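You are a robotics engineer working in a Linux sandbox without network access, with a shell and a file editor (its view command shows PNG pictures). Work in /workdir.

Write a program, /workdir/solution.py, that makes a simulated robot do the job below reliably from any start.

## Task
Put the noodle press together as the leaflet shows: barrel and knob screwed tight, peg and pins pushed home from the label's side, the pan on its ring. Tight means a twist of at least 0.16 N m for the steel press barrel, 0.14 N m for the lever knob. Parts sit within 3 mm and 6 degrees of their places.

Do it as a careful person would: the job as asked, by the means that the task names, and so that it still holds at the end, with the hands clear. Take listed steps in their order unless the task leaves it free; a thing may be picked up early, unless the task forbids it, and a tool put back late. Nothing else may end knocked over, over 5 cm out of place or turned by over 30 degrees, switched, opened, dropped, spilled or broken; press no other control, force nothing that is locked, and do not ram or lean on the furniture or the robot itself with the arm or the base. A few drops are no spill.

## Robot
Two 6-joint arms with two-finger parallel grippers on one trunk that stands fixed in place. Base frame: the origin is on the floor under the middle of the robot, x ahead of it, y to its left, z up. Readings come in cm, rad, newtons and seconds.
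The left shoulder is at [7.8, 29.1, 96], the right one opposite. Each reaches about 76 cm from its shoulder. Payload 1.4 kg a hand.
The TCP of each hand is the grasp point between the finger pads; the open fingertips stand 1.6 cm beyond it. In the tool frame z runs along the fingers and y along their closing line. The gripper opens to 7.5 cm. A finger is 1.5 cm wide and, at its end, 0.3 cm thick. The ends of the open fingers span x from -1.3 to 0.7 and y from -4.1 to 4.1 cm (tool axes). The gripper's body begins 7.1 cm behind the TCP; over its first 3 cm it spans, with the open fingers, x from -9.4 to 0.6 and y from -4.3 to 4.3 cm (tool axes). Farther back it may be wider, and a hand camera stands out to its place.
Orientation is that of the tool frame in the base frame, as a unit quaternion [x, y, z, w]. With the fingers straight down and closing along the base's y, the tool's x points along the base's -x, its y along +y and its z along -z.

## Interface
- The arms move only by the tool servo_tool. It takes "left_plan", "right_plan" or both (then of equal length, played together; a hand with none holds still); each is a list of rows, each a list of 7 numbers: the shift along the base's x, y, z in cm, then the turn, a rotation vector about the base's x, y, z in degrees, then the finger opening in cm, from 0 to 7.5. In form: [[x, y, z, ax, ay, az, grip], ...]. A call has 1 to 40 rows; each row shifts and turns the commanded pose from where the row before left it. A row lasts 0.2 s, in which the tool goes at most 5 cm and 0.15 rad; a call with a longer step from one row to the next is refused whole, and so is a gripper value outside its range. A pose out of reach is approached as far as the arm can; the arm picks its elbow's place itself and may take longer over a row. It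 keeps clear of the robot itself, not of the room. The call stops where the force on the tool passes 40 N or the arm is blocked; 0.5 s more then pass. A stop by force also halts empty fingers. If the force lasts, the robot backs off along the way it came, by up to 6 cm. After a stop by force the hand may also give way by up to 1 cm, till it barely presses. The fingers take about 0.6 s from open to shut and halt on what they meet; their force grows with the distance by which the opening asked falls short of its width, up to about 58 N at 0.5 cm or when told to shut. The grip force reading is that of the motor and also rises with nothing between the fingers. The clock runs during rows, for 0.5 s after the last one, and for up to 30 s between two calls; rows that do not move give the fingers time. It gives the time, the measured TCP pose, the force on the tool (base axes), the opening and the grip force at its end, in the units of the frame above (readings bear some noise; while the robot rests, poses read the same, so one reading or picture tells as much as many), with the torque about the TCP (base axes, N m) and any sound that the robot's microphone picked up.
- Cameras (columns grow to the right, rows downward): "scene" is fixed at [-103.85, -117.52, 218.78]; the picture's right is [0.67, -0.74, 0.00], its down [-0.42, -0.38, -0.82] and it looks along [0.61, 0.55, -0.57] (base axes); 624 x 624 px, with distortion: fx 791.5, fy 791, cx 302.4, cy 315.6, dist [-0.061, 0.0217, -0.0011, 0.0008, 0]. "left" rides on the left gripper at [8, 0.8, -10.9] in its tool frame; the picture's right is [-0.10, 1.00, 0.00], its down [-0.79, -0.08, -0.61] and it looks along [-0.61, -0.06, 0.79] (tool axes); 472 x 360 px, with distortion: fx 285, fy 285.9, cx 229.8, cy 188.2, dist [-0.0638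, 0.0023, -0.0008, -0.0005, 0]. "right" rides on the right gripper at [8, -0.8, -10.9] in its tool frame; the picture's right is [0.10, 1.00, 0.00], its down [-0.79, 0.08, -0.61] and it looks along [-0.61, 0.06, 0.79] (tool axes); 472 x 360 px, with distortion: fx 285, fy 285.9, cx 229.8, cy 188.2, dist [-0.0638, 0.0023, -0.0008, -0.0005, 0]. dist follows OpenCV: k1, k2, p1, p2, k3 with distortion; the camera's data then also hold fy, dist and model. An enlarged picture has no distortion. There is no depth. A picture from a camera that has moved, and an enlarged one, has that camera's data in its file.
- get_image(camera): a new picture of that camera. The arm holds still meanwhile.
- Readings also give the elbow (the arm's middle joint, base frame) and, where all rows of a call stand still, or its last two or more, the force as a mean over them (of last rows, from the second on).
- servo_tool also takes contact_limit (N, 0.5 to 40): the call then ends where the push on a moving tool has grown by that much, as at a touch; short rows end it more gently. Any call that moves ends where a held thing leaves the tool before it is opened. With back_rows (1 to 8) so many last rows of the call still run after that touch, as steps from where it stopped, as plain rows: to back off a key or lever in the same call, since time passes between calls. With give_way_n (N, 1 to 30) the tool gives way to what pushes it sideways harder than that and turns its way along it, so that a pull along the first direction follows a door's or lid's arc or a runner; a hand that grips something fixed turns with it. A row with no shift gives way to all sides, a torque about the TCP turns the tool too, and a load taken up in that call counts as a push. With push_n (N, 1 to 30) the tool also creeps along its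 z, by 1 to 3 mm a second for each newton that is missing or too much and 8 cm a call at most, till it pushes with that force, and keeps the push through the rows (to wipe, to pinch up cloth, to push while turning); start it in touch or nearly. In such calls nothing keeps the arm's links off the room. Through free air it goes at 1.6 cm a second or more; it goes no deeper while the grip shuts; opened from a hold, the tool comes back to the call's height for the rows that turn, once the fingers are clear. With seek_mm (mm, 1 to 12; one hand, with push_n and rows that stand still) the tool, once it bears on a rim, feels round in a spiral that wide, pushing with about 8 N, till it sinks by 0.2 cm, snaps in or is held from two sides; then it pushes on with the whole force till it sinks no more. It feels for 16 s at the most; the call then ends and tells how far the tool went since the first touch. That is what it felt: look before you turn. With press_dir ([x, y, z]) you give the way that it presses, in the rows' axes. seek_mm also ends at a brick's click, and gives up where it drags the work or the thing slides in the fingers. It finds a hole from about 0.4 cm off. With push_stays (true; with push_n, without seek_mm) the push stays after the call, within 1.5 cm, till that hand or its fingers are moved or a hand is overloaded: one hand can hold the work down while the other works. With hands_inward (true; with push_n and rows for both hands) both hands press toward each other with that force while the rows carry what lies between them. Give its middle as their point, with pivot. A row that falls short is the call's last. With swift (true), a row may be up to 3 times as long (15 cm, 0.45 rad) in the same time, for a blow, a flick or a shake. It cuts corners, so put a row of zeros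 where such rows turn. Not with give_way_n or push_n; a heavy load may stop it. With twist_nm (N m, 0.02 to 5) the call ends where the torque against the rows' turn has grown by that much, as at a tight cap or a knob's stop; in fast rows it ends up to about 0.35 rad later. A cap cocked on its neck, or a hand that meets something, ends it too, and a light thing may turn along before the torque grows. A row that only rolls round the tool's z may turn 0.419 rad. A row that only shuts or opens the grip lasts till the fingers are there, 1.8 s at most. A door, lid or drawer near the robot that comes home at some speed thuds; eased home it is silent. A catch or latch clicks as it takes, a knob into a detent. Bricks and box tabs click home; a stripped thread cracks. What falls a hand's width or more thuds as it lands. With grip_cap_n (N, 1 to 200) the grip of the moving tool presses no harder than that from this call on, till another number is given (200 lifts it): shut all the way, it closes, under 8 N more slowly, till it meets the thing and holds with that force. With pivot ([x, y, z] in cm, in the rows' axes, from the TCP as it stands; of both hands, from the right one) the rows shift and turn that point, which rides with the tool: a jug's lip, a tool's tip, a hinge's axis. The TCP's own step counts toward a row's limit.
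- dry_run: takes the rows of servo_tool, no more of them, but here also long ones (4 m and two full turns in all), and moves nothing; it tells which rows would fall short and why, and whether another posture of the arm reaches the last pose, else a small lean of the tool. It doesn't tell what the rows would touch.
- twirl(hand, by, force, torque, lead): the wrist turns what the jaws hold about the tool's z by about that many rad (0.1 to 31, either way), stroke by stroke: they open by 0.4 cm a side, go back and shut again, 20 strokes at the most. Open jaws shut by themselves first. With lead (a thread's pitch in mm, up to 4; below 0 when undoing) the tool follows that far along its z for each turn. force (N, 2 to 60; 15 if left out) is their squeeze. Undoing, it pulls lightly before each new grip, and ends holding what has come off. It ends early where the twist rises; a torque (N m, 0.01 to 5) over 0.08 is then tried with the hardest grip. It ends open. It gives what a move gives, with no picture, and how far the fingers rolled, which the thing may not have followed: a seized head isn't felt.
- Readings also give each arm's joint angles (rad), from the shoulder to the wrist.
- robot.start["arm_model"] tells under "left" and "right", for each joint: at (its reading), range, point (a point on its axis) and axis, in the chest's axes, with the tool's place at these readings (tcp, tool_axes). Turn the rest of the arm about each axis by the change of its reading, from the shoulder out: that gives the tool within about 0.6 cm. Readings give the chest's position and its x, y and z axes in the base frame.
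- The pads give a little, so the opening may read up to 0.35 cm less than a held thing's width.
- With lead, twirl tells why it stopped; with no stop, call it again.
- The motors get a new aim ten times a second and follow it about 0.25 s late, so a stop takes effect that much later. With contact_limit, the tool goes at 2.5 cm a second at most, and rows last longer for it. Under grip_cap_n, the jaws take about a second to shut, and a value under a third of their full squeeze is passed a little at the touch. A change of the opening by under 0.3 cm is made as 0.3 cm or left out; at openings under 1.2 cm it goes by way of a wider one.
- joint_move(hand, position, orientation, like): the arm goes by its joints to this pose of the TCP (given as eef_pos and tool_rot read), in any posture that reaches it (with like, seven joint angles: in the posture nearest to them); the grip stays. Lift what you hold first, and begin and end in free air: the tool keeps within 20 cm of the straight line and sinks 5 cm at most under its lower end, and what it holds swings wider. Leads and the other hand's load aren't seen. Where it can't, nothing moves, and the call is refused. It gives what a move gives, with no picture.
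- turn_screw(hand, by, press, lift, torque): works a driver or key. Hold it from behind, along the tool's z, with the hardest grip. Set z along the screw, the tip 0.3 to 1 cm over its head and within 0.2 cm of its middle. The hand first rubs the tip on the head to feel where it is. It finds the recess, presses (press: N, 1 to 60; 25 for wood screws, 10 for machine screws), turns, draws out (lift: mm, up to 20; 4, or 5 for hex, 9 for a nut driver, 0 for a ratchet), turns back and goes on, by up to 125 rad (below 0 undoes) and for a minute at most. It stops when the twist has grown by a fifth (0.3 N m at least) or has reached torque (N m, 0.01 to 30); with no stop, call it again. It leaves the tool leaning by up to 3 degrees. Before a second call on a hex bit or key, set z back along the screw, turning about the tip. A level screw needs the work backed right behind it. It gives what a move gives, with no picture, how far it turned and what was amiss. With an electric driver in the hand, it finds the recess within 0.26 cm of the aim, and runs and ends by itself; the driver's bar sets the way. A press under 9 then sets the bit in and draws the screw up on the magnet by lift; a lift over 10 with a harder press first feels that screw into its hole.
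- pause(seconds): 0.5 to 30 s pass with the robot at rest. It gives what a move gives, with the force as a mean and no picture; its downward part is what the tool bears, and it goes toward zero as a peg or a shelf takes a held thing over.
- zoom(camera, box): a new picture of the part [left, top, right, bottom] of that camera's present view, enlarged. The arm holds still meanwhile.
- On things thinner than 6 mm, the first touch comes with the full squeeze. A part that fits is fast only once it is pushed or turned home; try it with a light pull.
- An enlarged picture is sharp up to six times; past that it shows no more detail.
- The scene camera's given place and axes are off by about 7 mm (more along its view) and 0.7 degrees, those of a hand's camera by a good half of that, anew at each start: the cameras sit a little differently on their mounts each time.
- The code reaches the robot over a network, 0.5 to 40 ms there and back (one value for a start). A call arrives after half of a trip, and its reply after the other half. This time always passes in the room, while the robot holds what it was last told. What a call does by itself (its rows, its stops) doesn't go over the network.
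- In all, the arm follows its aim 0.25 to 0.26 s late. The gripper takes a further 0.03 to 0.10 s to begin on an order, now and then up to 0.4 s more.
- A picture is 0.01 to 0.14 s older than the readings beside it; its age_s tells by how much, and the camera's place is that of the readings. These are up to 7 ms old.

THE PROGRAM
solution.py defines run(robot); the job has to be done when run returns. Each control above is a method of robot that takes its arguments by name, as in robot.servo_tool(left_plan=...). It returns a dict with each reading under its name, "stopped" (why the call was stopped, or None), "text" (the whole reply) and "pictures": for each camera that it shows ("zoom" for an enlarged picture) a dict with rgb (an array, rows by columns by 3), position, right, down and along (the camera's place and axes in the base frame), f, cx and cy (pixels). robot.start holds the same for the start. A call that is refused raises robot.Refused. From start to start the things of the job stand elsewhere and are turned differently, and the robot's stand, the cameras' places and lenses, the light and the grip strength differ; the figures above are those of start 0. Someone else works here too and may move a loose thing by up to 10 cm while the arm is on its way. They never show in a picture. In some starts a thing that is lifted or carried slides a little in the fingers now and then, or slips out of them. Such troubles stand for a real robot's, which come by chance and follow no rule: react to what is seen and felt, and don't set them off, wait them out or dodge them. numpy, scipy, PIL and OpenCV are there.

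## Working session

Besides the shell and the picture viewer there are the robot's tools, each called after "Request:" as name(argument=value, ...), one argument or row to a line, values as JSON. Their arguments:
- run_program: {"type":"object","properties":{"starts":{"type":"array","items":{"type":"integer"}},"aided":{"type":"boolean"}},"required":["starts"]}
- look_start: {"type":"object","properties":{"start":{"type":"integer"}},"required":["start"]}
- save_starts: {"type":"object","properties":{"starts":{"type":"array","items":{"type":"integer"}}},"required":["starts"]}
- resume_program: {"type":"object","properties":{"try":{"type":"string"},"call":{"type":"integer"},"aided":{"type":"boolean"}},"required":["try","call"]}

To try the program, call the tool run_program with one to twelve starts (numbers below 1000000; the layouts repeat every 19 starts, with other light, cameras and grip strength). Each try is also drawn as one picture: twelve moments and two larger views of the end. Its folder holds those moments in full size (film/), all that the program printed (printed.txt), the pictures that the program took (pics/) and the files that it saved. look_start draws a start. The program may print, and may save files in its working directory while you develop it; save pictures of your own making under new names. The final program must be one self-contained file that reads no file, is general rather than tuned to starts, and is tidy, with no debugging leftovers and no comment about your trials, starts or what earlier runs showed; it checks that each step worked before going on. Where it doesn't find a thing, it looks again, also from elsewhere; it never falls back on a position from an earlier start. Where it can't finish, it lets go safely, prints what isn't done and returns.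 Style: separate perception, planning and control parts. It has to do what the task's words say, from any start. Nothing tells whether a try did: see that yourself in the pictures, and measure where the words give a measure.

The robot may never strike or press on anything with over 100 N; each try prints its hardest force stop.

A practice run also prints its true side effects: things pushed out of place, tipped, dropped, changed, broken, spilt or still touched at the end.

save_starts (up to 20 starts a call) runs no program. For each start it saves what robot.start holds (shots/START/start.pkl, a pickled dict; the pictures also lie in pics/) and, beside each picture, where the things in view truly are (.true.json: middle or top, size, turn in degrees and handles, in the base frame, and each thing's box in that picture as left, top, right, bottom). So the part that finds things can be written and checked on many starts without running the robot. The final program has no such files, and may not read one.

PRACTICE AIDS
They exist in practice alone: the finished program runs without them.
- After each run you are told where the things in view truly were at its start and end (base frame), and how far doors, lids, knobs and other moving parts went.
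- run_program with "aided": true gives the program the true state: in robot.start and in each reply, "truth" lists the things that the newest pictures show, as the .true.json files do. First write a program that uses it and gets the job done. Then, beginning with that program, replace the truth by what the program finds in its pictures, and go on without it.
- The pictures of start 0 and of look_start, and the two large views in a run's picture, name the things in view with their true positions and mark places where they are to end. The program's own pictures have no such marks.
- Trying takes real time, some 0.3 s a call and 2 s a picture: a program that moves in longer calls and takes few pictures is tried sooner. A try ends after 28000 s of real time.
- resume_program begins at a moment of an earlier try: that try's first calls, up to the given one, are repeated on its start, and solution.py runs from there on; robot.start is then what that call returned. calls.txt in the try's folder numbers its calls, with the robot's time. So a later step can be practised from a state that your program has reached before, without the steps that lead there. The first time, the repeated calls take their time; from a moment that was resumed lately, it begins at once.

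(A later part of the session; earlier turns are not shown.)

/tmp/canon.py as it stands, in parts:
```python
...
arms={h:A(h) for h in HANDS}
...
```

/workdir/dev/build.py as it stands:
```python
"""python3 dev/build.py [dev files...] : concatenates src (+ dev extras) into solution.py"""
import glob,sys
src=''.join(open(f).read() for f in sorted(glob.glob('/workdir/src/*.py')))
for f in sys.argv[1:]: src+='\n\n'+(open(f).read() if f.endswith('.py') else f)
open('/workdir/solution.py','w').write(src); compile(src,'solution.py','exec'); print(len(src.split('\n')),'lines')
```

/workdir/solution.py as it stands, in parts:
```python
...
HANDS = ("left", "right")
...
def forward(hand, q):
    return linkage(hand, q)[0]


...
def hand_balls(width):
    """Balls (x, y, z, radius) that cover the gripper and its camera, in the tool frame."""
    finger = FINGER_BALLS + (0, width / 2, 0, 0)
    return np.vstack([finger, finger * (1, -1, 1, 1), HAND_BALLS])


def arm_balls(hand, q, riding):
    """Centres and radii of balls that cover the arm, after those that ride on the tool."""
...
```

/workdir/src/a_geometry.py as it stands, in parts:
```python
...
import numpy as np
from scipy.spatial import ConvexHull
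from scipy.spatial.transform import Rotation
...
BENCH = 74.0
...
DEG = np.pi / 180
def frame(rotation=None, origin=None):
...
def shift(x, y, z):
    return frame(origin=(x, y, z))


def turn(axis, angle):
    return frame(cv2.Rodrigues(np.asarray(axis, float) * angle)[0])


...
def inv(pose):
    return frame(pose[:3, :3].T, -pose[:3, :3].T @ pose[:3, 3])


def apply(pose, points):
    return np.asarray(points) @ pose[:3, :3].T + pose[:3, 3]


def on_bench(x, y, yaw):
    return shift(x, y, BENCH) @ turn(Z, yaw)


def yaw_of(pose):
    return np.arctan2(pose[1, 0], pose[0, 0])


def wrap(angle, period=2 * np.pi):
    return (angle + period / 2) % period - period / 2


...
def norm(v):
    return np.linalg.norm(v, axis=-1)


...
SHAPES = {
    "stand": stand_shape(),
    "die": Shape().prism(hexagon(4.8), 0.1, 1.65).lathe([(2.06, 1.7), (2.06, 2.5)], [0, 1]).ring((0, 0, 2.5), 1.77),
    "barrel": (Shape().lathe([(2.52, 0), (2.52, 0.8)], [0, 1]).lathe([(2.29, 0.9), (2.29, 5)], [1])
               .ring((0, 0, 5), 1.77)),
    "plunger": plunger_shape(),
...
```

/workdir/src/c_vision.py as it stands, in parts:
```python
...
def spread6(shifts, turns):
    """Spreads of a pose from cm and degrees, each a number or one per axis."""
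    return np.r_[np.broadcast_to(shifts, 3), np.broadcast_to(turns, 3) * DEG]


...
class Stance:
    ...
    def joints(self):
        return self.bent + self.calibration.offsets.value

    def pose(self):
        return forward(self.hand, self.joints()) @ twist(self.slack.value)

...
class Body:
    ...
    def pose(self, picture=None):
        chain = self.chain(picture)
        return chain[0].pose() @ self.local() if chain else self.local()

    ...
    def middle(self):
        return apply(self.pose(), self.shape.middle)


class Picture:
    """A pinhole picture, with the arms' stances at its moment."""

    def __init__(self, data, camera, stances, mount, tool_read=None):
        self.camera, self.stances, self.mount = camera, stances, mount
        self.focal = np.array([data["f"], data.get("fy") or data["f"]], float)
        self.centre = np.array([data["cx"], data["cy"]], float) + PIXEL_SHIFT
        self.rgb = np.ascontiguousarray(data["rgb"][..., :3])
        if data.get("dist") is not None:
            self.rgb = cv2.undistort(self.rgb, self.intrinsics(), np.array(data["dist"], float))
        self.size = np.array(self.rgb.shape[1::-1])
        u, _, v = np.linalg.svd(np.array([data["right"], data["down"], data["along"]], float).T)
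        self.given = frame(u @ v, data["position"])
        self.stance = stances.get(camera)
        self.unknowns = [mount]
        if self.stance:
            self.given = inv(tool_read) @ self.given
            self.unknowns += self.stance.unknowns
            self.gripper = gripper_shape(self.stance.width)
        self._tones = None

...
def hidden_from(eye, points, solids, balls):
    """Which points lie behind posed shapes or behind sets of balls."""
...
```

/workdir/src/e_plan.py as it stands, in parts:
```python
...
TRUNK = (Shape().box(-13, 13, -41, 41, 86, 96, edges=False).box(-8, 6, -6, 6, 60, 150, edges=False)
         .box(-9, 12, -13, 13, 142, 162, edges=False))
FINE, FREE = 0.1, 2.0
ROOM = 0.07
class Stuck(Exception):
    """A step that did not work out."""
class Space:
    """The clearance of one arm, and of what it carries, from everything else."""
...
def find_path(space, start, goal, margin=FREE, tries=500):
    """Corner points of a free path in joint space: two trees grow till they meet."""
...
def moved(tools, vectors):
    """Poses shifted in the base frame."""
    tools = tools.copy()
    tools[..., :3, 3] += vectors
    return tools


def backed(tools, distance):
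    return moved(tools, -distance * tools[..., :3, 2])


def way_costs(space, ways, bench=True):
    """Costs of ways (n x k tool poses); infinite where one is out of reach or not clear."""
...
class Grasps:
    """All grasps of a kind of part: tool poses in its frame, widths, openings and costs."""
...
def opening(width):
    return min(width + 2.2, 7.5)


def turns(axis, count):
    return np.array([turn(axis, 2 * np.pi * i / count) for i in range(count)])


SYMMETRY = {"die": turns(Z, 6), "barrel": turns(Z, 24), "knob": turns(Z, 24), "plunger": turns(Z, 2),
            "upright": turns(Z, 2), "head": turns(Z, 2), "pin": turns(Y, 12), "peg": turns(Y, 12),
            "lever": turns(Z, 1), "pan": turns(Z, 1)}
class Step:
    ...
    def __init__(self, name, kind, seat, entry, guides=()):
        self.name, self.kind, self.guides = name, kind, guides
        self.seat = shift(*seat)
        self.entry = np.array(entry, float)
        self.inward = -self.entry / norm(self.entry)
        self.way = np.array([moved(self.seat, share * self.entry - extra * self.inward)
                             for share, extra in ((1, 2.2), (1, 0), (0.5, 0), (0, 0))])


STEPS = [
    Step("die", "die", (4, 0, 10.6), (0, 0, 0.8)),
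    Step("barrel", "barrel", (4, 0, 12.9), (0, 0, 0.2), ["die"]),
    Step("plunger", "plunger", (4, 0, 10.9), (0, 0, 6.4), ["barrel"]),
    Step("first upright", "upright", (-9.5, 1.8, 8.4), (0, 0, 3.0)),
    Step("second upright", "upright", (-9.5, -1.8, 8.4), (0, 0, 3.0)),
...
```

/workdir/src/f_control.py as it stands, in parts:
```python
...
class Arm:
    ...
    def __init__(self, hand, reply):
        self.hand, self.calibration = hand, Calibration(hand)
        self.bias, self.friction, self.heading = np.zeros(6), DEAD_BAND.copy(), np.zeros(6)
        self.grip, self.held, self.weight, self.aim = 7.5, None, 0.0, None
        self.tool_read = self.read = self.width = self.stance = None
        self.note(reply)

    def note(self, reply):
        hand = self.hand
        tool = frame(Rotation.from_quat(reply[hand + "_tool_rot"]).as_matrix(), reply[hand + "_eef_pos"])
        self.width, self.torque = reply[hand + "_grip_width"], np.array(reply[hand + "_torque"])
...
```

Request:
run_program(
  starts=[0,3],
)

```text
start 0: the program ran to its end; ended at 112 s after 85 calls; force stops 0; side effects: none; picture: runs/012_start0/film.png
truly, at the start (base frame, cm): noodle press stand middle [52.9, 15.2, 83.9], turned -87.0 degrees; brass noodle die middle [61.3, 42.9, 75.2], turned -36.0 degrees; forked plunger middle [52.4, 40.0, 79.0], turned 163.0 degrees; press upright middle [55.1, -18.6, 82.5], turned 0.0 degrees; press upright middle [36.4, 24.6, 82.5], turned -130.0 degrees; head block middle [34.7, 3.2, 74.9], turned -87.0 degrees; press lever middle [28.0, 31.1, 75.3], turned 93.0 degrees; long wooden peg middle [29.9, 10.4, 74.6], turned -104.0 degrees; red-headed steel pin middle [30.4, -24.8, 74.6], turned -137.0 degrees; red-headed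 steel pin middle [56.5, -25.8, 74.6], turned 82.0 degrees; small noodle pan middle [44.7, 57.0, 76.0], turned -162.0 degrees; steel press barrel middle [38.3, 40.7, 76.5], turned 119.0 degrees; lever knob middle [63.6, -7.6, 75.7], turned -87.0 degrees; pin rest middle [34.5, -10.0, 75.0], turned -90.0 degrees; slotted block middle [52.0, -7.0, 75.3], turned -90.0 degrees
truly, at the end (base frame, cm): noodle press stand middle [52.9, 15.2, 83.9], turned -87.0 degrees; brass noodle die middle [61.3, 42.9, 75.2], turned -36.0 degrees; forked plunger middle [52.4, 40.0, 79.0], turned 163.0 degrees; press upright middle [55.1, -18.6, 82.5], turned 0.0 degrees; press upright middle [36.4, 24.6, 82.5], turned -130.0 degrees; head block middle [34.7, 3.2, 74.9], turned -87.0 degrees; press lever middle [28.0, 31.1, 75.3], turned 93.0 degrees; long wooden peg middle [29.9, 10.4, 74.6], turned -104.0 degrees; red-headed steel pin middle [30.4, -24.8, 74.6], turned -137.0 degrees; red-headed steel pin middle [56.5, -25.8, 74.6], turned 82.0 degrees; small noodle pan middle [44.7, 57.0, 76.0], turned -162.0 degrees; steel press barrel middle [38.3, 40.7, 76.5], turned 119.0 degrees; lever knob middle [63.6, -7.6, 75.7], turned -87.0 degrees; pin rest middle [34.5, -10.0, 75.0], turned -90.0 degrees; slotted block middle [52.0, -7.0, 75.3], turned -90.0 degrees
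files # NOTES (deadline 4 
2 travel [0.1 0.4 2.5] glide [-0.7 -0.9 -0.5] settle 5 [ 0.3  0.2 -0.1] down [-0.1  0.2  0. ] [-0.4  0.5  0.2]
14 travel [ 1.2 -2.3 -0.3] glide [-0.8  1.3  1. ] settle 4 [ 0.7 -0.2  0.5] down [-1.4  0.8 -1.8] [-0.3 -0.1 -0.8]
2 travel [ 1.   1.  -1.1] glide [ 1.3 -0.5  0.7] settle 8 [-0.6  0.3  0.9] down [-1.5  0.  -0.5] [-0.8  0.6 -2. ]
14 travel [ 2.6  0.9 -1.5] glide [ 0.6 -0.2  1.3] settle 1 [-0.4 -0.5 -0.1] down [-0.7 -0.7 -0.1] [-0.8  0.2  0.6]
2 travel [ 0.8 -0.5  0.2] glide [-1.4  1.3 -1.3] settle 2 [-0.4  0.1  1.1] down [-0.6 -0.1 -0.5] [ 0.7 -0.3  1. ]
14 travel [-1.6  1.2  0.6] glide [ 0.  -0.4 -1.4] settle 2 [-0.5 -0.2 -0.7] down [-0.8  0.4 -2.7] [-0.4 -0.6 -0.4]
2 travel [2.5 2.6 1. ] glide [ 0.4 -0.5 -0. ] settle 0 [ 0.4 -0.5 -0. ] down [-0.2 -0.6 -0.3] [-0.6 -0.   0.5]
14 travel [ 2.4 -2.2  1.9] glide [-0.8  0.2 -0.4] settle 5 [-0.3  0.4  0.5] down [-0.3  0.5 -1.1] [-0.7 -0.5  1.1]
2 travel [-1.3 -0.3 -1.7] glide [1.9 1.  0.7] settle 3 [-0.1 -0.3 -0.4] down [1.2 1.1 1.4] [ 1.3 -0.9  0.7]
14 travel [-0.3  0.1 -1.6] glide [-0.1  0.2  0.1] settle 0 [-0.1  0.2  0.1] down [-0.5  0.1 -0.4] [-1.1  0.3  0.1]
2 travel [-0.9 -3.9  1.7] glide [0.6 0.5 1. ] settle 2 [ 0.2 -0.1 -0.2] down [-0.8 -0.2 -0.2] [ 0.8 -0.7  1.7]
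14 travel [ 1.1  3.  -2.6] glide [-0.7  0.8 -1.9] settle 5 [ 0.  -0.4 -1.3] down [1.  0.4 0.5] [ 0.9 -0.1  0.1]
[ 3.64 -4.36 -2.46  0.03  5.03 -0.74] [ 4.3  13.06 16.9  14.75 12.39  9.2 ]

start 3: the program ran to its end; ended at 112 s after 85 calls; force stops 0; side effects: none; picture: runs/012_start3/film.png
truly, at the start (base frame, cm): noodle press stand middle [55.5, 28.0, 83.9], turned -90.0 degrees; brass noodle die middle [36.5, 18.5, 75.2], turned -77.0 degrees; forked plunger middle [68.1, 19.8, 79.0], turned 118.0 degrees; press upright middle [69.3, 3.5, 82.5], turned -97.0 degrees; press upright middle [31.9, 8.1, 82.5], turned 28.0 degrees; head block middle [54.7, -10.1, 74.9], turned -9.0 degrees; press lever middle [43.8, 26.5, 75.3], turned -84.0 degrees; long wooden peg middle [46.8, -6.8, 74.6], turned 14.0 degrees; red-headed steel pin middle [39.0, 0.0, 75.6], turned -90.0 degrees; red-headed steel pin middle [32.6, -10.9, 74.6], turned -98.0 degrees; small noodle pan middle [48.6, 65.1, 76.0], turned 111.0 degrees; steel press barrel middle [38.1, 50.5, 76.5], turned 31.0 degrees; lever knob middle [40.3, -13.6, 75.7], turned -7.0 degrees; pin rest middle [39.5, 0.0, 75.0], turned -90.0 degrees; slotted block middle [57.0, 3.0, 75.3], turned -90.0 degrees
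truly, at the end (base frame, cm): noodle press stand middle [55.5, 28.0, 83.9], turned -90.0 degrees; brass noodle die middle [36.5, 18.5, 75.2], turned -77.0 degrees; forked plunger middle [68.1, 19.8, 79.0], turned 118.0 degrees; press upright middle [69.3, 3.5, 82.5], turned -97.0 degrees; press upright middle [31.9, 8.1, 82.5], turned 28.0 degrees; head block middle [54.7, -10.1, 74.9], turned -9.0 degrees; press lever middle [43.8, 26.5, 75.3], turned -84.0 degrees; long wooden peg middle [46.8, -6.8, 74.6], turned 14.0 degrees; red-headed steel pin middle [39.0, 0.0, 75.6], turned -90.0 degrees; red-headed steel pin middle [32.6, -10.9, 74.6], turned -98.0 degrees; small noodle pan middle [48.6, 65.1, 76.0], turned 111.0 degrees; steel press barrel middle [38.1, 50.5, 76.5], turned 31.0 degrees; lever knob middle [40.3, -13.6, 75.7], turned -7.0 degrees; pin rest middle [39.5, 0.0, 75.0], turned -90.0 degrees; slotted block middle [57.0, 3.0, 75.3], turned -90.0 degrees
files # NOTES (deadline 4 
2 travel [1.4 0.2 2.7] glide [-2.7 -0.3 -0. ] settle 4 [-0.2 -0.6 -0.3] down [-0.4 -0.1  0.1] [-0.3 -0.2 -0.7]
14 travel [ 2.4 -3.8  1.5] glide [0.5 0.2 0.8] settle 0 [0.5 0.2 0.8] down [-0.   1.3 -0.9] [-0.9  1.  -0.5]
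2 travel [ 1.5  2.2 -2. ] glide [-1.6 -2.1 -0.6] settle 3 [ 0.1 -0.5 -0.1] down [-0.2  0.1  2.8] [-0.1 -0.1 -0.2]
14 travel [ 0.1  1.8 -4. ] glide [2.5 0.8 3.6] settle 3 [-0.2 -0.7  0.7] down [-0.5  1.  -0.4] [ 1.7 -0.1  0.3]
2 travel [ 0.  -1.2  1.7] glide [-1.  -0.8  0.7] settle 2 [-0.4  0.6  0.5] down [ 1.4  1.  -0.1] [-0.7  0.4 -0.1]
14 travel [1.3 1.7 1.4] glide [-0.4 -1.9 -1.6] settle 7 [ 0.7 -0.2  0.1] down [ 0.4  0.3 -1.6] [ 0.2  1.1 -0.4]
2 travel [ 2.9  3.3 -0.5] glide [ 0.3  0.  -0.2] settle 0 [ 0.3  0.  -0.2] down [-0.3 -0.1 -0. ] [-1.6 -0.8  0.1]
14 travel [-2.1  0.3  0.7] glide [-0.7 -0.  -0.5] settle 4 [-0.1  0.3 -0.1] down [-0.3 -1.  -0.7] [ 1.1 -0.6  0.9]
2 travel [ 0.1 -0.7  0.1] glide [-0.  -2.  -0.5] settle 1 [ 0.3 -0.1 -0.5] down [-0.7 -0.1 -0.4] [ 0.4  0.  -0. ]
14 travel [ 1.4  0.5 -0.3] glide [-1.7 -0.  -0.8] settle 8 [ 0.8 -0.7  0.9] down [-3.4  2.2 -2.6] [ 2.1 -0.8  2.6]
2 travel [-0.2  1.2 -1.4] glide [-1.3 -1.   0. ] settle 2 [0.1 0.3 0.4] down [0.6 0.6 2.7] [-0.3  0.1  0.4]
14 travel [-3.3  0.8 -3.4] glide [ 3.  -2.4  4.2] settle 3 [-0.3  0.1  0.2] down [-1.5  1.  -3.6] [ 0.2 -0.  -0.1]
[-6.08 -4.14  1.   -0.8   2.16 -3.17] [ 5.98 14.86 19.63 18.05 11.71 10.78]
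```

```bash
cd /workdir
cat > src/d_room.py <<'E'


# ======================================================================================
# Perception 3: what is believed about the bench
# ======================================================================================

FIXTURES = ("rest", "block")


def on_top(shift_spread, turn_spread):
    """Spread of a thing that stands on the bench, about a level pivot."""
    return spread6((shift_spread, shift_spread, 0.03), (0.1, 0.1, turn_spread))


def level_pivot(body, pose):
    """A level frame under the middle of a thing, and the thing's pose in it."""
    pivot = shift(*apply(pose, body.shape.middle)[:2], BENCH)
    return pivot, inv(pivot) @ pose


def stand_on_bench(body, pose, spread):
    pivot, rest = level_pivot(body, pose)
    body.put(pivot, spread, rest)


class Room:
    def __init__(self):
        self.bodies, self.seated, self.stand = [], {}, None
        self.obstacles = []
        self.bench = np.zeros((0, 2))
        self.off_bench = np.zeros((0, 2))

    def loose(self):
        return [b for b in self.bodies if b.carrier is None and b is not self.stand and b.kind not in FIXTURES]

    def solids(self, but=()):
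        """Shapes, poses and extra berths of all that stands still."""
        found = list(self.obstacles)
        for body in self.bodies:
            if body not in but and (body.carrier is None or body.carrier is self.stand):
                free = body.carrier is None and body is not self.stand
                found.append((body.shape, body.pose(), free * (0.6 if body.kind == "upright" else 0.2)))
        return found
E
cat >> src/e_plan.py <<'E'


# ======================================================================================
# Planning 3: views, transfers and the moving of the stand
# ======================================================================================

WORK_POSE = np.array([42.0, 24.0, -160 * DEG])
PARKED = np.array([-0.95, 0.0, 1.65, 1.3, 1.57, 0.0])
TIP = {"pin": (0, 5.6, 0), "peg": (0, 8.55, 0), "lever": (-12.75, 0, 0)}


def bench_ways(tools):
    """Tool poses of a pick from the bench: waiting, nearing, gripping, lifted."""
    return np.stack([backed(tools, 5.5), backed(tools, 2.5), tools, moved(tools, 3.5 * Z)], -3)


def lying_pose(kind):
    """How a part lies when it is put on the bench, with the bench's top at z = 0."""
    if kind in ("pin", "peg"):
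        return shift(0, 0, 0.8) @ turn(X, -np.arctan(0.4 / (TIP[kind][1] - 0.55)))
    return np.eye(4)


def basis(first, hint):
    first = first / norm(first)[:, None]
    second = np.cross(first, hint)
    second /= norm(second)[:, None]
    return np.stack([first, second, np.cross(first, second)], -1)


def footprint_gaps(places, points):
    """Distances from points to the stand's base for rows of (x, y, yaw)."""
    d = points[None, :, :2] - places[:, None, :2]
    c, s = np.cos(places[:, 2:]), np.sin(places[:, 2:])
    local = np.stack([d[..., 0] * c + d[..., 1] * s, d[..., 1] * c - d[..., 0] * s], -1)
    return norm(np.maximum(np.abs(local) - (15, 7.5), 0))


def place_of(pose):
    return np.r_[pose[:2, 3], yaw_of(pose)]


def bench_poses(places):
    poses = np.tile(np.eye(4), (len(places), 1, 1))
    c, s = np.cos(places[:, 2]), np.sin(places[:, 2])
    poses[:, 0, 0], poses[:, 0, 1], poses[:, 1, 0], poses[:, 1, 1] = c, -s, s, c
    poses[:, :2, 3], poses[:, 2, 3] = places[:, :2], BENCH
    return poses


class Transfer:
    """Which arm takes a part and how; spot is set where it only goes to another place on the bench."""

    def __init__(self, body, arm, grasp, width, cost, spot=None):
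        self.body, self.arm, self.grasp, self.width, self.cost, self.spot = body, arm, grasp, width, cost, spot


class Planner:
    def __init__(self, room, arms):
        self.room, self.arms = room, arms
        self.random = np.random.default_rng(0)
        self.known_grasps = {}

    def space(self, arm, width, but=(), other=None, load=False):
        """The other arm is taken to be at the given joint angles; if there are none, parked."""
        partner = self.arms[HANDS[1 - HANDS.index(arm.hand)]]
        riding = hand_balls(partner.width)
        if partner.held:
            skin = apply(partner.held.local(), partner.held.shape.skin)
            riding = np.vstack([riding, np.c_[skin, np.full(len(skin), 0.5)]])
        centres, radii = arm_balls(partner.hand, np.reshape(PARKED if other is None else other, (-1, 6)), riding)
        balls = centres.reshape(-1, 3), np.tile(radii, len(centres))
        carried = apply(arm.held.local(), arm.held.shape.skin) if load and arm.held else None
        return Space(arm, self.room.solids(but) + [(TRUNK, np.eye(4), 0.0)], balls, width, carried)

    def path(self, arm, goal, other):
        space = self.space(arm, max(arm.width, arm.grip), other=other, load=True)
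        try:
            return find_path(space, arm.joints(), goal, tries=120)
        except Stuck:
            return find_path(space, arm.joints(), goal, margin=1.2)

    def view(self, arm, points, distances=(15, 30), shun=(), but=(), other=None, lowest=12):
        """Joint angles from which the arm's camera sees the points, across the shunned directions."""
        n, target = 8000, points.mean(0)
        rise, side = self.random.uniform(lowest, 80, n) * DEG, self.random.uniform(0, 2 * np.pi, n)
        out = np.c_[np.cos(rise) * np.cos(side), np.cos(rise) * np.sin(side), np.sin(rise)]
        distance = self.random.uniform(*distances, n)
        bearing = self.random.uniform((-0.25, -0.36, 1), (0.25, -0.2, 1), (n, 3))
        cameras = np.tile(np.eye(4), (n, 1, 1))
        cameras[:, :3, :3] = basis(-out, self.random.normal(size=(n, 3))) @ np.swapaxes(basis(bearing, X), 1, 2)
        cameras[:, :3, 3] = target + distance[:, None] * out
        space = self.space(arm, arm.width, other=other)
        q = space.joints(cameras @ inv(arm.camera))
        costs = distance / 30 + 0.25 * np.abs(q - arm.joints()).max(1) + sum(1.5 * (out @ u) ** 2 for u in shun)
        order = np.flatnonzero(space.room(q) > 0.1)
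        order = order[np.argsort(costs[order])][:500]
        order = order[space.gaps(q[order]) > FREE + 0.4][:40]
        solids = [(shape, pose) for shape, pose, _ in self.room.solids(but)]
        for i in order:
            costs[i] += 3 * hidden_from(cameras[i, :3, 3], points, solids, [space.other]).mean()
        if not len(order):
            raise Stuck("no view for the %s camera" % arm.hand)
        return q[order[costs[order].argmin()]]

    def grasps(self, kind, pose):
        down = np.round(-pose[2, :3] * 4) / 4
        key = (kind, *down)
        if key not in self.known_grasps:
            self.known_grasps[key] = Grasps(kind, -Z if down[2] < -0.9 else -pose[2, :3])
        return self.known_grasps[key]

    def costs(self, arm, ways, widths, but=(), snug=False):
        """Costs of ways for open fingers; snug fingers are open by just enough to let go."""
        costs = np.full(len(ways), np.inf)
        for width in set(widths):
            space = self.space(arm, width + 0.7 if snug else opening(width), but)
            costs[widths == width] = way_costs(space, ways[widths == width])
        return costs

    def pick_costs(self, arm, body, pose, grasps):
        return grasps.costs + self.costs(arm, bench_ways(pose @ grasps.poses), grasps.widths, [body])

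    def seat_costs(self, arm, step, body, poses, widths, stand):
        """Costs of taking a part into the press, for each grasp and each of the part's like turns."""
        held = (SYMMETRY[step.kind][None] @ poses[:, None]).reshape(-1, 4, 4)
        ways = (stand @ step.way)[None] @ held[:, None]
        ways = np.concatenate([ways, backed(ways[:, -1:], 3.5)], 1)
        costs = self.costs(arm, ways, np.repeat(widths, len(SYMMETRY[step.kind])), [body], snug=True)
        return costs.reshape(len(poses), -1)

    def direct(self, body, step):
        """The best way to take a part from where it lies straight into the press, or None."""
        best, grasps = None, self.grasps(body.kind, body.pose())
        for arm in self.arms.values():
            costs = self.pick_costs(arm, body, body.pose(), grasps) + step.liking(grasps.poses, grasps.widths)
            few = np.argsort(costs)[:min(np.isfinite(costs).sum(), 1200 // len(SYMMETRY[step.kind]))]
            if len(few):
                costs = costs[few] + self.seat_costs(arm, step, body, grasps.poses[few], grasps.widths[few],
                                                     self.room.stand.pose()).min(1)
                i = few[costs.argmin()]
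                if costs.min() < (best.cost if best else np.inf):
                    best = Transfer(body, arm, grasps.poses[i], grasps.widths[i], costs.min())
        return best

    def spots(self, body, keep_out):
        """Free poses for a part on the bench, and a cost for each."""
        count = {"barrel": 1, "knob": 1, "die": 2, "pan": 16, "lever": 16, "pin": 16, "peg": 16}.get(body.kind, 8)
        period = {"die": np.pi / 3, "plunger": np.pi, "upright": np.pi, "head": np.pi}.get(body.kind, 2 * np.pi)
        grid = self.room.bench[self.random.permutation(len(self.room.bench))[:3000 // max(count, 4)]]
        places = np.array([(*xy, k * period / count) for xy in grid for k in range(count)])
        poses = bench_poses(places) @ lying_pose(body.kind) @ shift(*-body.shape.middle[:2], 0)
        skin = body.shape.skin[np.unique(np.round(body.shape.skin[:, :2] / 1.5), axis=0, return_index=True)[1]]
        points = skin @ np.swapaxes(poses[:, :3, :3], 1, 2) + poses[:, None, :3, 3]
        taken = [apply(pose, shape.skin)[:, :2] for shape, pose, _ in self.room.solids([body])]
        gaps = cKDTree(np.vstack(taken + [self.room.off_bench])).query(points[..., :2], distance_upper_bound=8)[0].min(1)
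        good = np.flatnonzero(gaps > 2.8)
        room = footprint_gaps(keep_out, points[good].reshape(-1, 3)).min(0).reshape(len(good), -1).min(1, initial=9)
        good, room = good[room > 3.0], room[room > 3.0]
        return poses[good], 3 / np.minimum(gaps[good], 8) + 3 / room

    def relay(self, body, step, keep_out):
        """The best way to put a part down elsewhere, so that it can go into the press from there."""
        spots, spot_costs = self.spots(body, keep_out)

        def prospects(arm, grasps, costs):
            few = np.argsort(costs)[:min(np.isfinite(costs).sum(), 40)]
            space = self.space(arm, 0)
            room = space.room(space.joints(bench_ways(spots[:, None] @ grasps.poses[few])[..., (0, 2, 3), :, :])).min(-1)
            return few, costs[few], np.where(room > ROOM, costs[few] + 0.15 / np.clip(room, ROOM, 0.4), np.inf)

        def checked(arms, grasps, spot):
            options = []
            for arm, (few, costs, rough) in arms.items():
                top = np.argsort(rough[spot])[:min(np.isfinite(rough[spot]).sum(), 8)]
                ways = bench_ways(spots[spot] @ grasps.poses[few[top]])
                found = costs[top] + self.costs(arm, ways, grasps.widths[few[top]], [body])
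                options += [(cost, arm, i) for cost, i in zip(found, few[top])]
            return min(options, key=lambda o: o[0], default=(np.inf, None, None))

        now, later = self.grasps(body.kind, body.pose()), self.grasps(body.kind, np.eye(4))
        puts = {arm: prospects(arm, now, self.pick_costs(arm, body, body.pose(), now)) for arm in self.arms.values()}
        takes = {arm: prospects(arm, later, self.work_costs(arm, step)) for arm in self.arms.values()}
        put, take = (np.min([p[2].min(1, initial=np.inf) for p in side.values()], 0) for side in (puts, takes))
        idle = 30 + norm(spots[:, :2, 3] - (38, 10)) / 4
        rough, best = spot_costs + put + np.minimum(take, idle), None
        for spot in np.argsort(rough)[:min(np.isfinite(rough).sum(), 60)]:
            if best and best.cost < rough[spot] + 0.4:
                break
            cost, arm, i = checked(puts, now, spot)
            cost += spot_costs[spot] + min(checked(takes, later, spot)[0], idle[spot])
            if cost < (best.cost if best else np.inf):
                best = Transfer(body, arm, now.poses[i], now.widths[i], cost, spots[spot])
        if best is None:
            raise Stuck("no way to take the " + body.kind)
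        return best

    def work_costs(self, arm, step):
        """What each grasp costs at the press, as that will stand when the step's turn comes."""
        stand = self.room.stand.pose()
        if norm(place_of(stand)[:2] - WORK_POSE[:2]) > 4 or abs(wrap(yaw_of(stand) - WORK_POSE[2])) > 0.2:
            stand = on_bench(*WORK_POSE)
        press = Room()
        earlier = [(s.kind, stand @ s.seat) for s in STEPS[:STEPS.index(step)]]
        press.obstacles = [(SHAPES[kind], pose, 0.0) for kind, pose in [("stand", stand)] + earlier]
        grasps = self.grasps(step.kind, np.eye(4))
        costs = grasps.costs + step.liking(grasps.poses, grasps.widths)
        few = np.flatnonzero(np.isfinite(costs))
        costs[few] += Planner(press, self.arms).seat_costs(arm, step, None, grasps.poses[few], grasps.widths[few],
                                                           stand).min(1)
        return costs

    def strokes(self, places, first_only=False):
        """Split a route of the stand into stretches, each within reach of one grasp."""
        grasps = self.grasps("stand", np.eye(4))
        usable = np.flatnonzero(grasps.poses[:, 2, 2] < -0.6)
        tools = bench_poses(places)[:, None] @ grasps.poses[usable]
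        options = []
        for arm in self.arms.values():
            space = self.space(arm, 0)
            q = space.joints(tools)
            fits = space.room(q) > 0.13
            ends = fits & (space.room(space.joints(backed(tools, 5.5))) > ROOM)
            options += [(arm, i, fits[:, k], ends[:, k]) for k, i in enumerate(usable) if ends[:, k].any()]
        strokes, at = [], 0
        while at < len(places) - 1:
            reach = []
            for arm, i, fits, ends in options:
                run = np.flatnonzero(np.cumprod(fits[at:]) * ends[at:] * ends[at])
                if len(run) and run[-1] > 0:
                    reach.append((run[-1] - 6 * grasps.costs[i], at + run[-1], arm, i))
            for _, end, arm, i in sorted(reach, key=lambda r: -r[0]):
                way = bench_poses(places[at:end + 1]) @ grasps.poses[i]
                way = np.concatenate([backed(way[:1], 5.5), way, backed(way[-1:], 5.5)])
                space = self.space(arm, opening(grasps.widths[i]), [self.room.stand] + self.room.loose() * (not first_only))
                if space.gaps(space.joints(way)).min() > 0.8:
                    strokes.append((Transfer(self.room.stand, arm, grasps.poses[i], grasps.widths[i], 0), places[at:end + 1]))
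                    break
            else:
                return None
            at = len(places) if first_only else end
        return strokes

    def stand_route(self):
        """The cheapest route of the stand to its working pose, and the parts that lie in its way."""
        start = place_of(self.room.stand.pose())
        fixed = np.vstack([apply(pose, shape.skin)[:, :2] for shape, pose, _ in self.room.obstacles]
                          + [apply(b.pose(), b.shape.skin)[:, :2] for b in self.room.bodies if b.kind in FIXTURES]
                          + [self.room.off_bench])
        fixed = fixed[norm(fixed - (46, 22)) < 38]
        fixed = fixed[np.unique(np.round(fixed / 1.5), axis=0, return_index=True)[1]]
        parts = {b: apply(b.pose(), b.shape.skin[::3]) for b in self.room.loose()}
        berth = min(2.0, footprint_gaps(start[None], fixed).min(initial=9) - 0.3)
        swing = wrap(WORK_POSE[2] - start[2])
        routes = []
        for _ in range(400):
            end = np.r_[WORK_POSE[:2], start[2] + (swing if self.random.random() < 0.8 else swing - np.sign(swing) * 2 * np.pi)]
            shares = np.sort(self.random.uniform(-0.3, 1.3, (2, 3)).clip(0, 1), 0)
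            aside = np.r_[self.random.normal(size=2) * self.random.uniform(0, 7), 0]
            corners = np.vstack([start, start + shares * (end - start) + aside, end])
            lengths = norm(np.diff(corners, axis=0) * (1, 1, 15))
            places = np.vstack([start] + [np.linspace(a, b, 2 + int(n / 1.5))[1:]
                                          for a, b, n in zip(corners, corners[1:], lengths)])
            if footprint_gaps(places, fixed).min(initial=9) > berth:
                gaps = {b: footprint_gaps(places, points).min(1) for b, points in parts.items()}
                blocking = [b for b, g in gaps.items() if g.min() < min(2.5 + (b.kind == "upright"), g[0] - 0.2)]
                routes.append((len(blocking) + lengths.sum() / 25, places, blocking))
        best = None
        for cost, places, blocking in sorted(routes, key=lambda r: r[0])[:40]:
            if best is None or cost + 0.7 < best[0]:
                strokes = self.strokes(places)
                if strokes and (best is None or cost + 0.7 * len(strokes) < best[0]):
                    best = cost + 0.7 * len(strokes), places, blocking
        if best is None:
            raise Stuck("no route for the stand")
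        return best[1:]
E
python3 - <<'E'
p='/workdir/src/e_plan.py'; s=open(p).read()
s=s.replace('''                             for share, extra in ((1, 2.2), (1, 0), (0.5, 0), (0, 0))])
''','''                             for share, extra in ((1, 2.2), (1, 0), (0.5, 0), (0, 0))])

    def liking(self, grasps, widths):
        """Extra costs of grasps for this step."""
        if self.kind in ("barrel", "knob"):
            return np.where(grasps[:, 2, 2] < -0.999, 0.0, np.inf)
        return np.where(widths < 1, np.inf, 0.0)
''')
open(p,'w').write(s)
p='/workdir/src/a_geometry.py'; s=open(p).read()
s=s.replace('from scipy.spatial import ConvexHull','from scipy.spatial import ConvexHull, cKDTree'); open(p,'w').write(s)
p='/workdir/src/f_control.py'; s=open(p).read()
s=s.replace('''        self.note(reply)

    def note(self, reply):
        hand''','''        self.note(reply)
        self.camera = inv(forward(hand, self.read)) @ camera_pose(reply["pictures"][hand])

    def note(self, reply):
        hand'''); open(p,'w').write(s)
p='/workdir/src/c_vision.py'; s=open(p).read()
s=s.replace('''        u, _, v = np.linalg.svd(np.array([data["right"], data["down"], data["along"]], float).T)
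        self.given = frame(u @ v, data["position"])
''','''        self.given = camera_pose(data)
''').replace('''class Picture:''','''def camera_pose(data):
    u, _, v = np.linalg.svd(np.array([data["right"], data["down"], data["along"]], float).T)
    return frame(u @ v, data["position"])


class Picture:'''); open(p,'w').write(s)
E
python3 - <<'E'
import pickle
d=pickle.load(open('/workdir/shots/0/start.pkl','rb')); print({k:v for k,v in d['pictures']['left'].items() if k!='rgb'}); print([k for k in d])
E
```

```text
{'position': array([ 21.78,  16.15, 111.09]), 'right': array([0.1058, 0.9943, 0.0063]), 'down': array([ 0.7824, -0.0872,  0.6168]), 'along': array([ 0.6138, -0.0604, -0.7872]), 'f': 285.0, 'cx': 229.8, 'cy': 188.2, 'fy': 285.9, 'dist': array([-0.0638,  0.0023, -0.0008, -0.0005,  0.    ]), 'model': 'radial', 'age_s': 0.027}
['stopped', 'text', 'time', 'left_eef_pos', 'left_tool_rot', 'left_contact_force', 'left_torque', 'left_grip_width', 'left_finger_force', 'left_joint angles', 'left_elbow', 'right_eef_pos', 'right_tool_rot', 'right_contact_force', 'right_torque', 'right_grip_width', 'right_finger_force', 'right_joint angles', 'right_elbow', 'chest position', 'chest axes', 'pictures', 'arm_model']
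```

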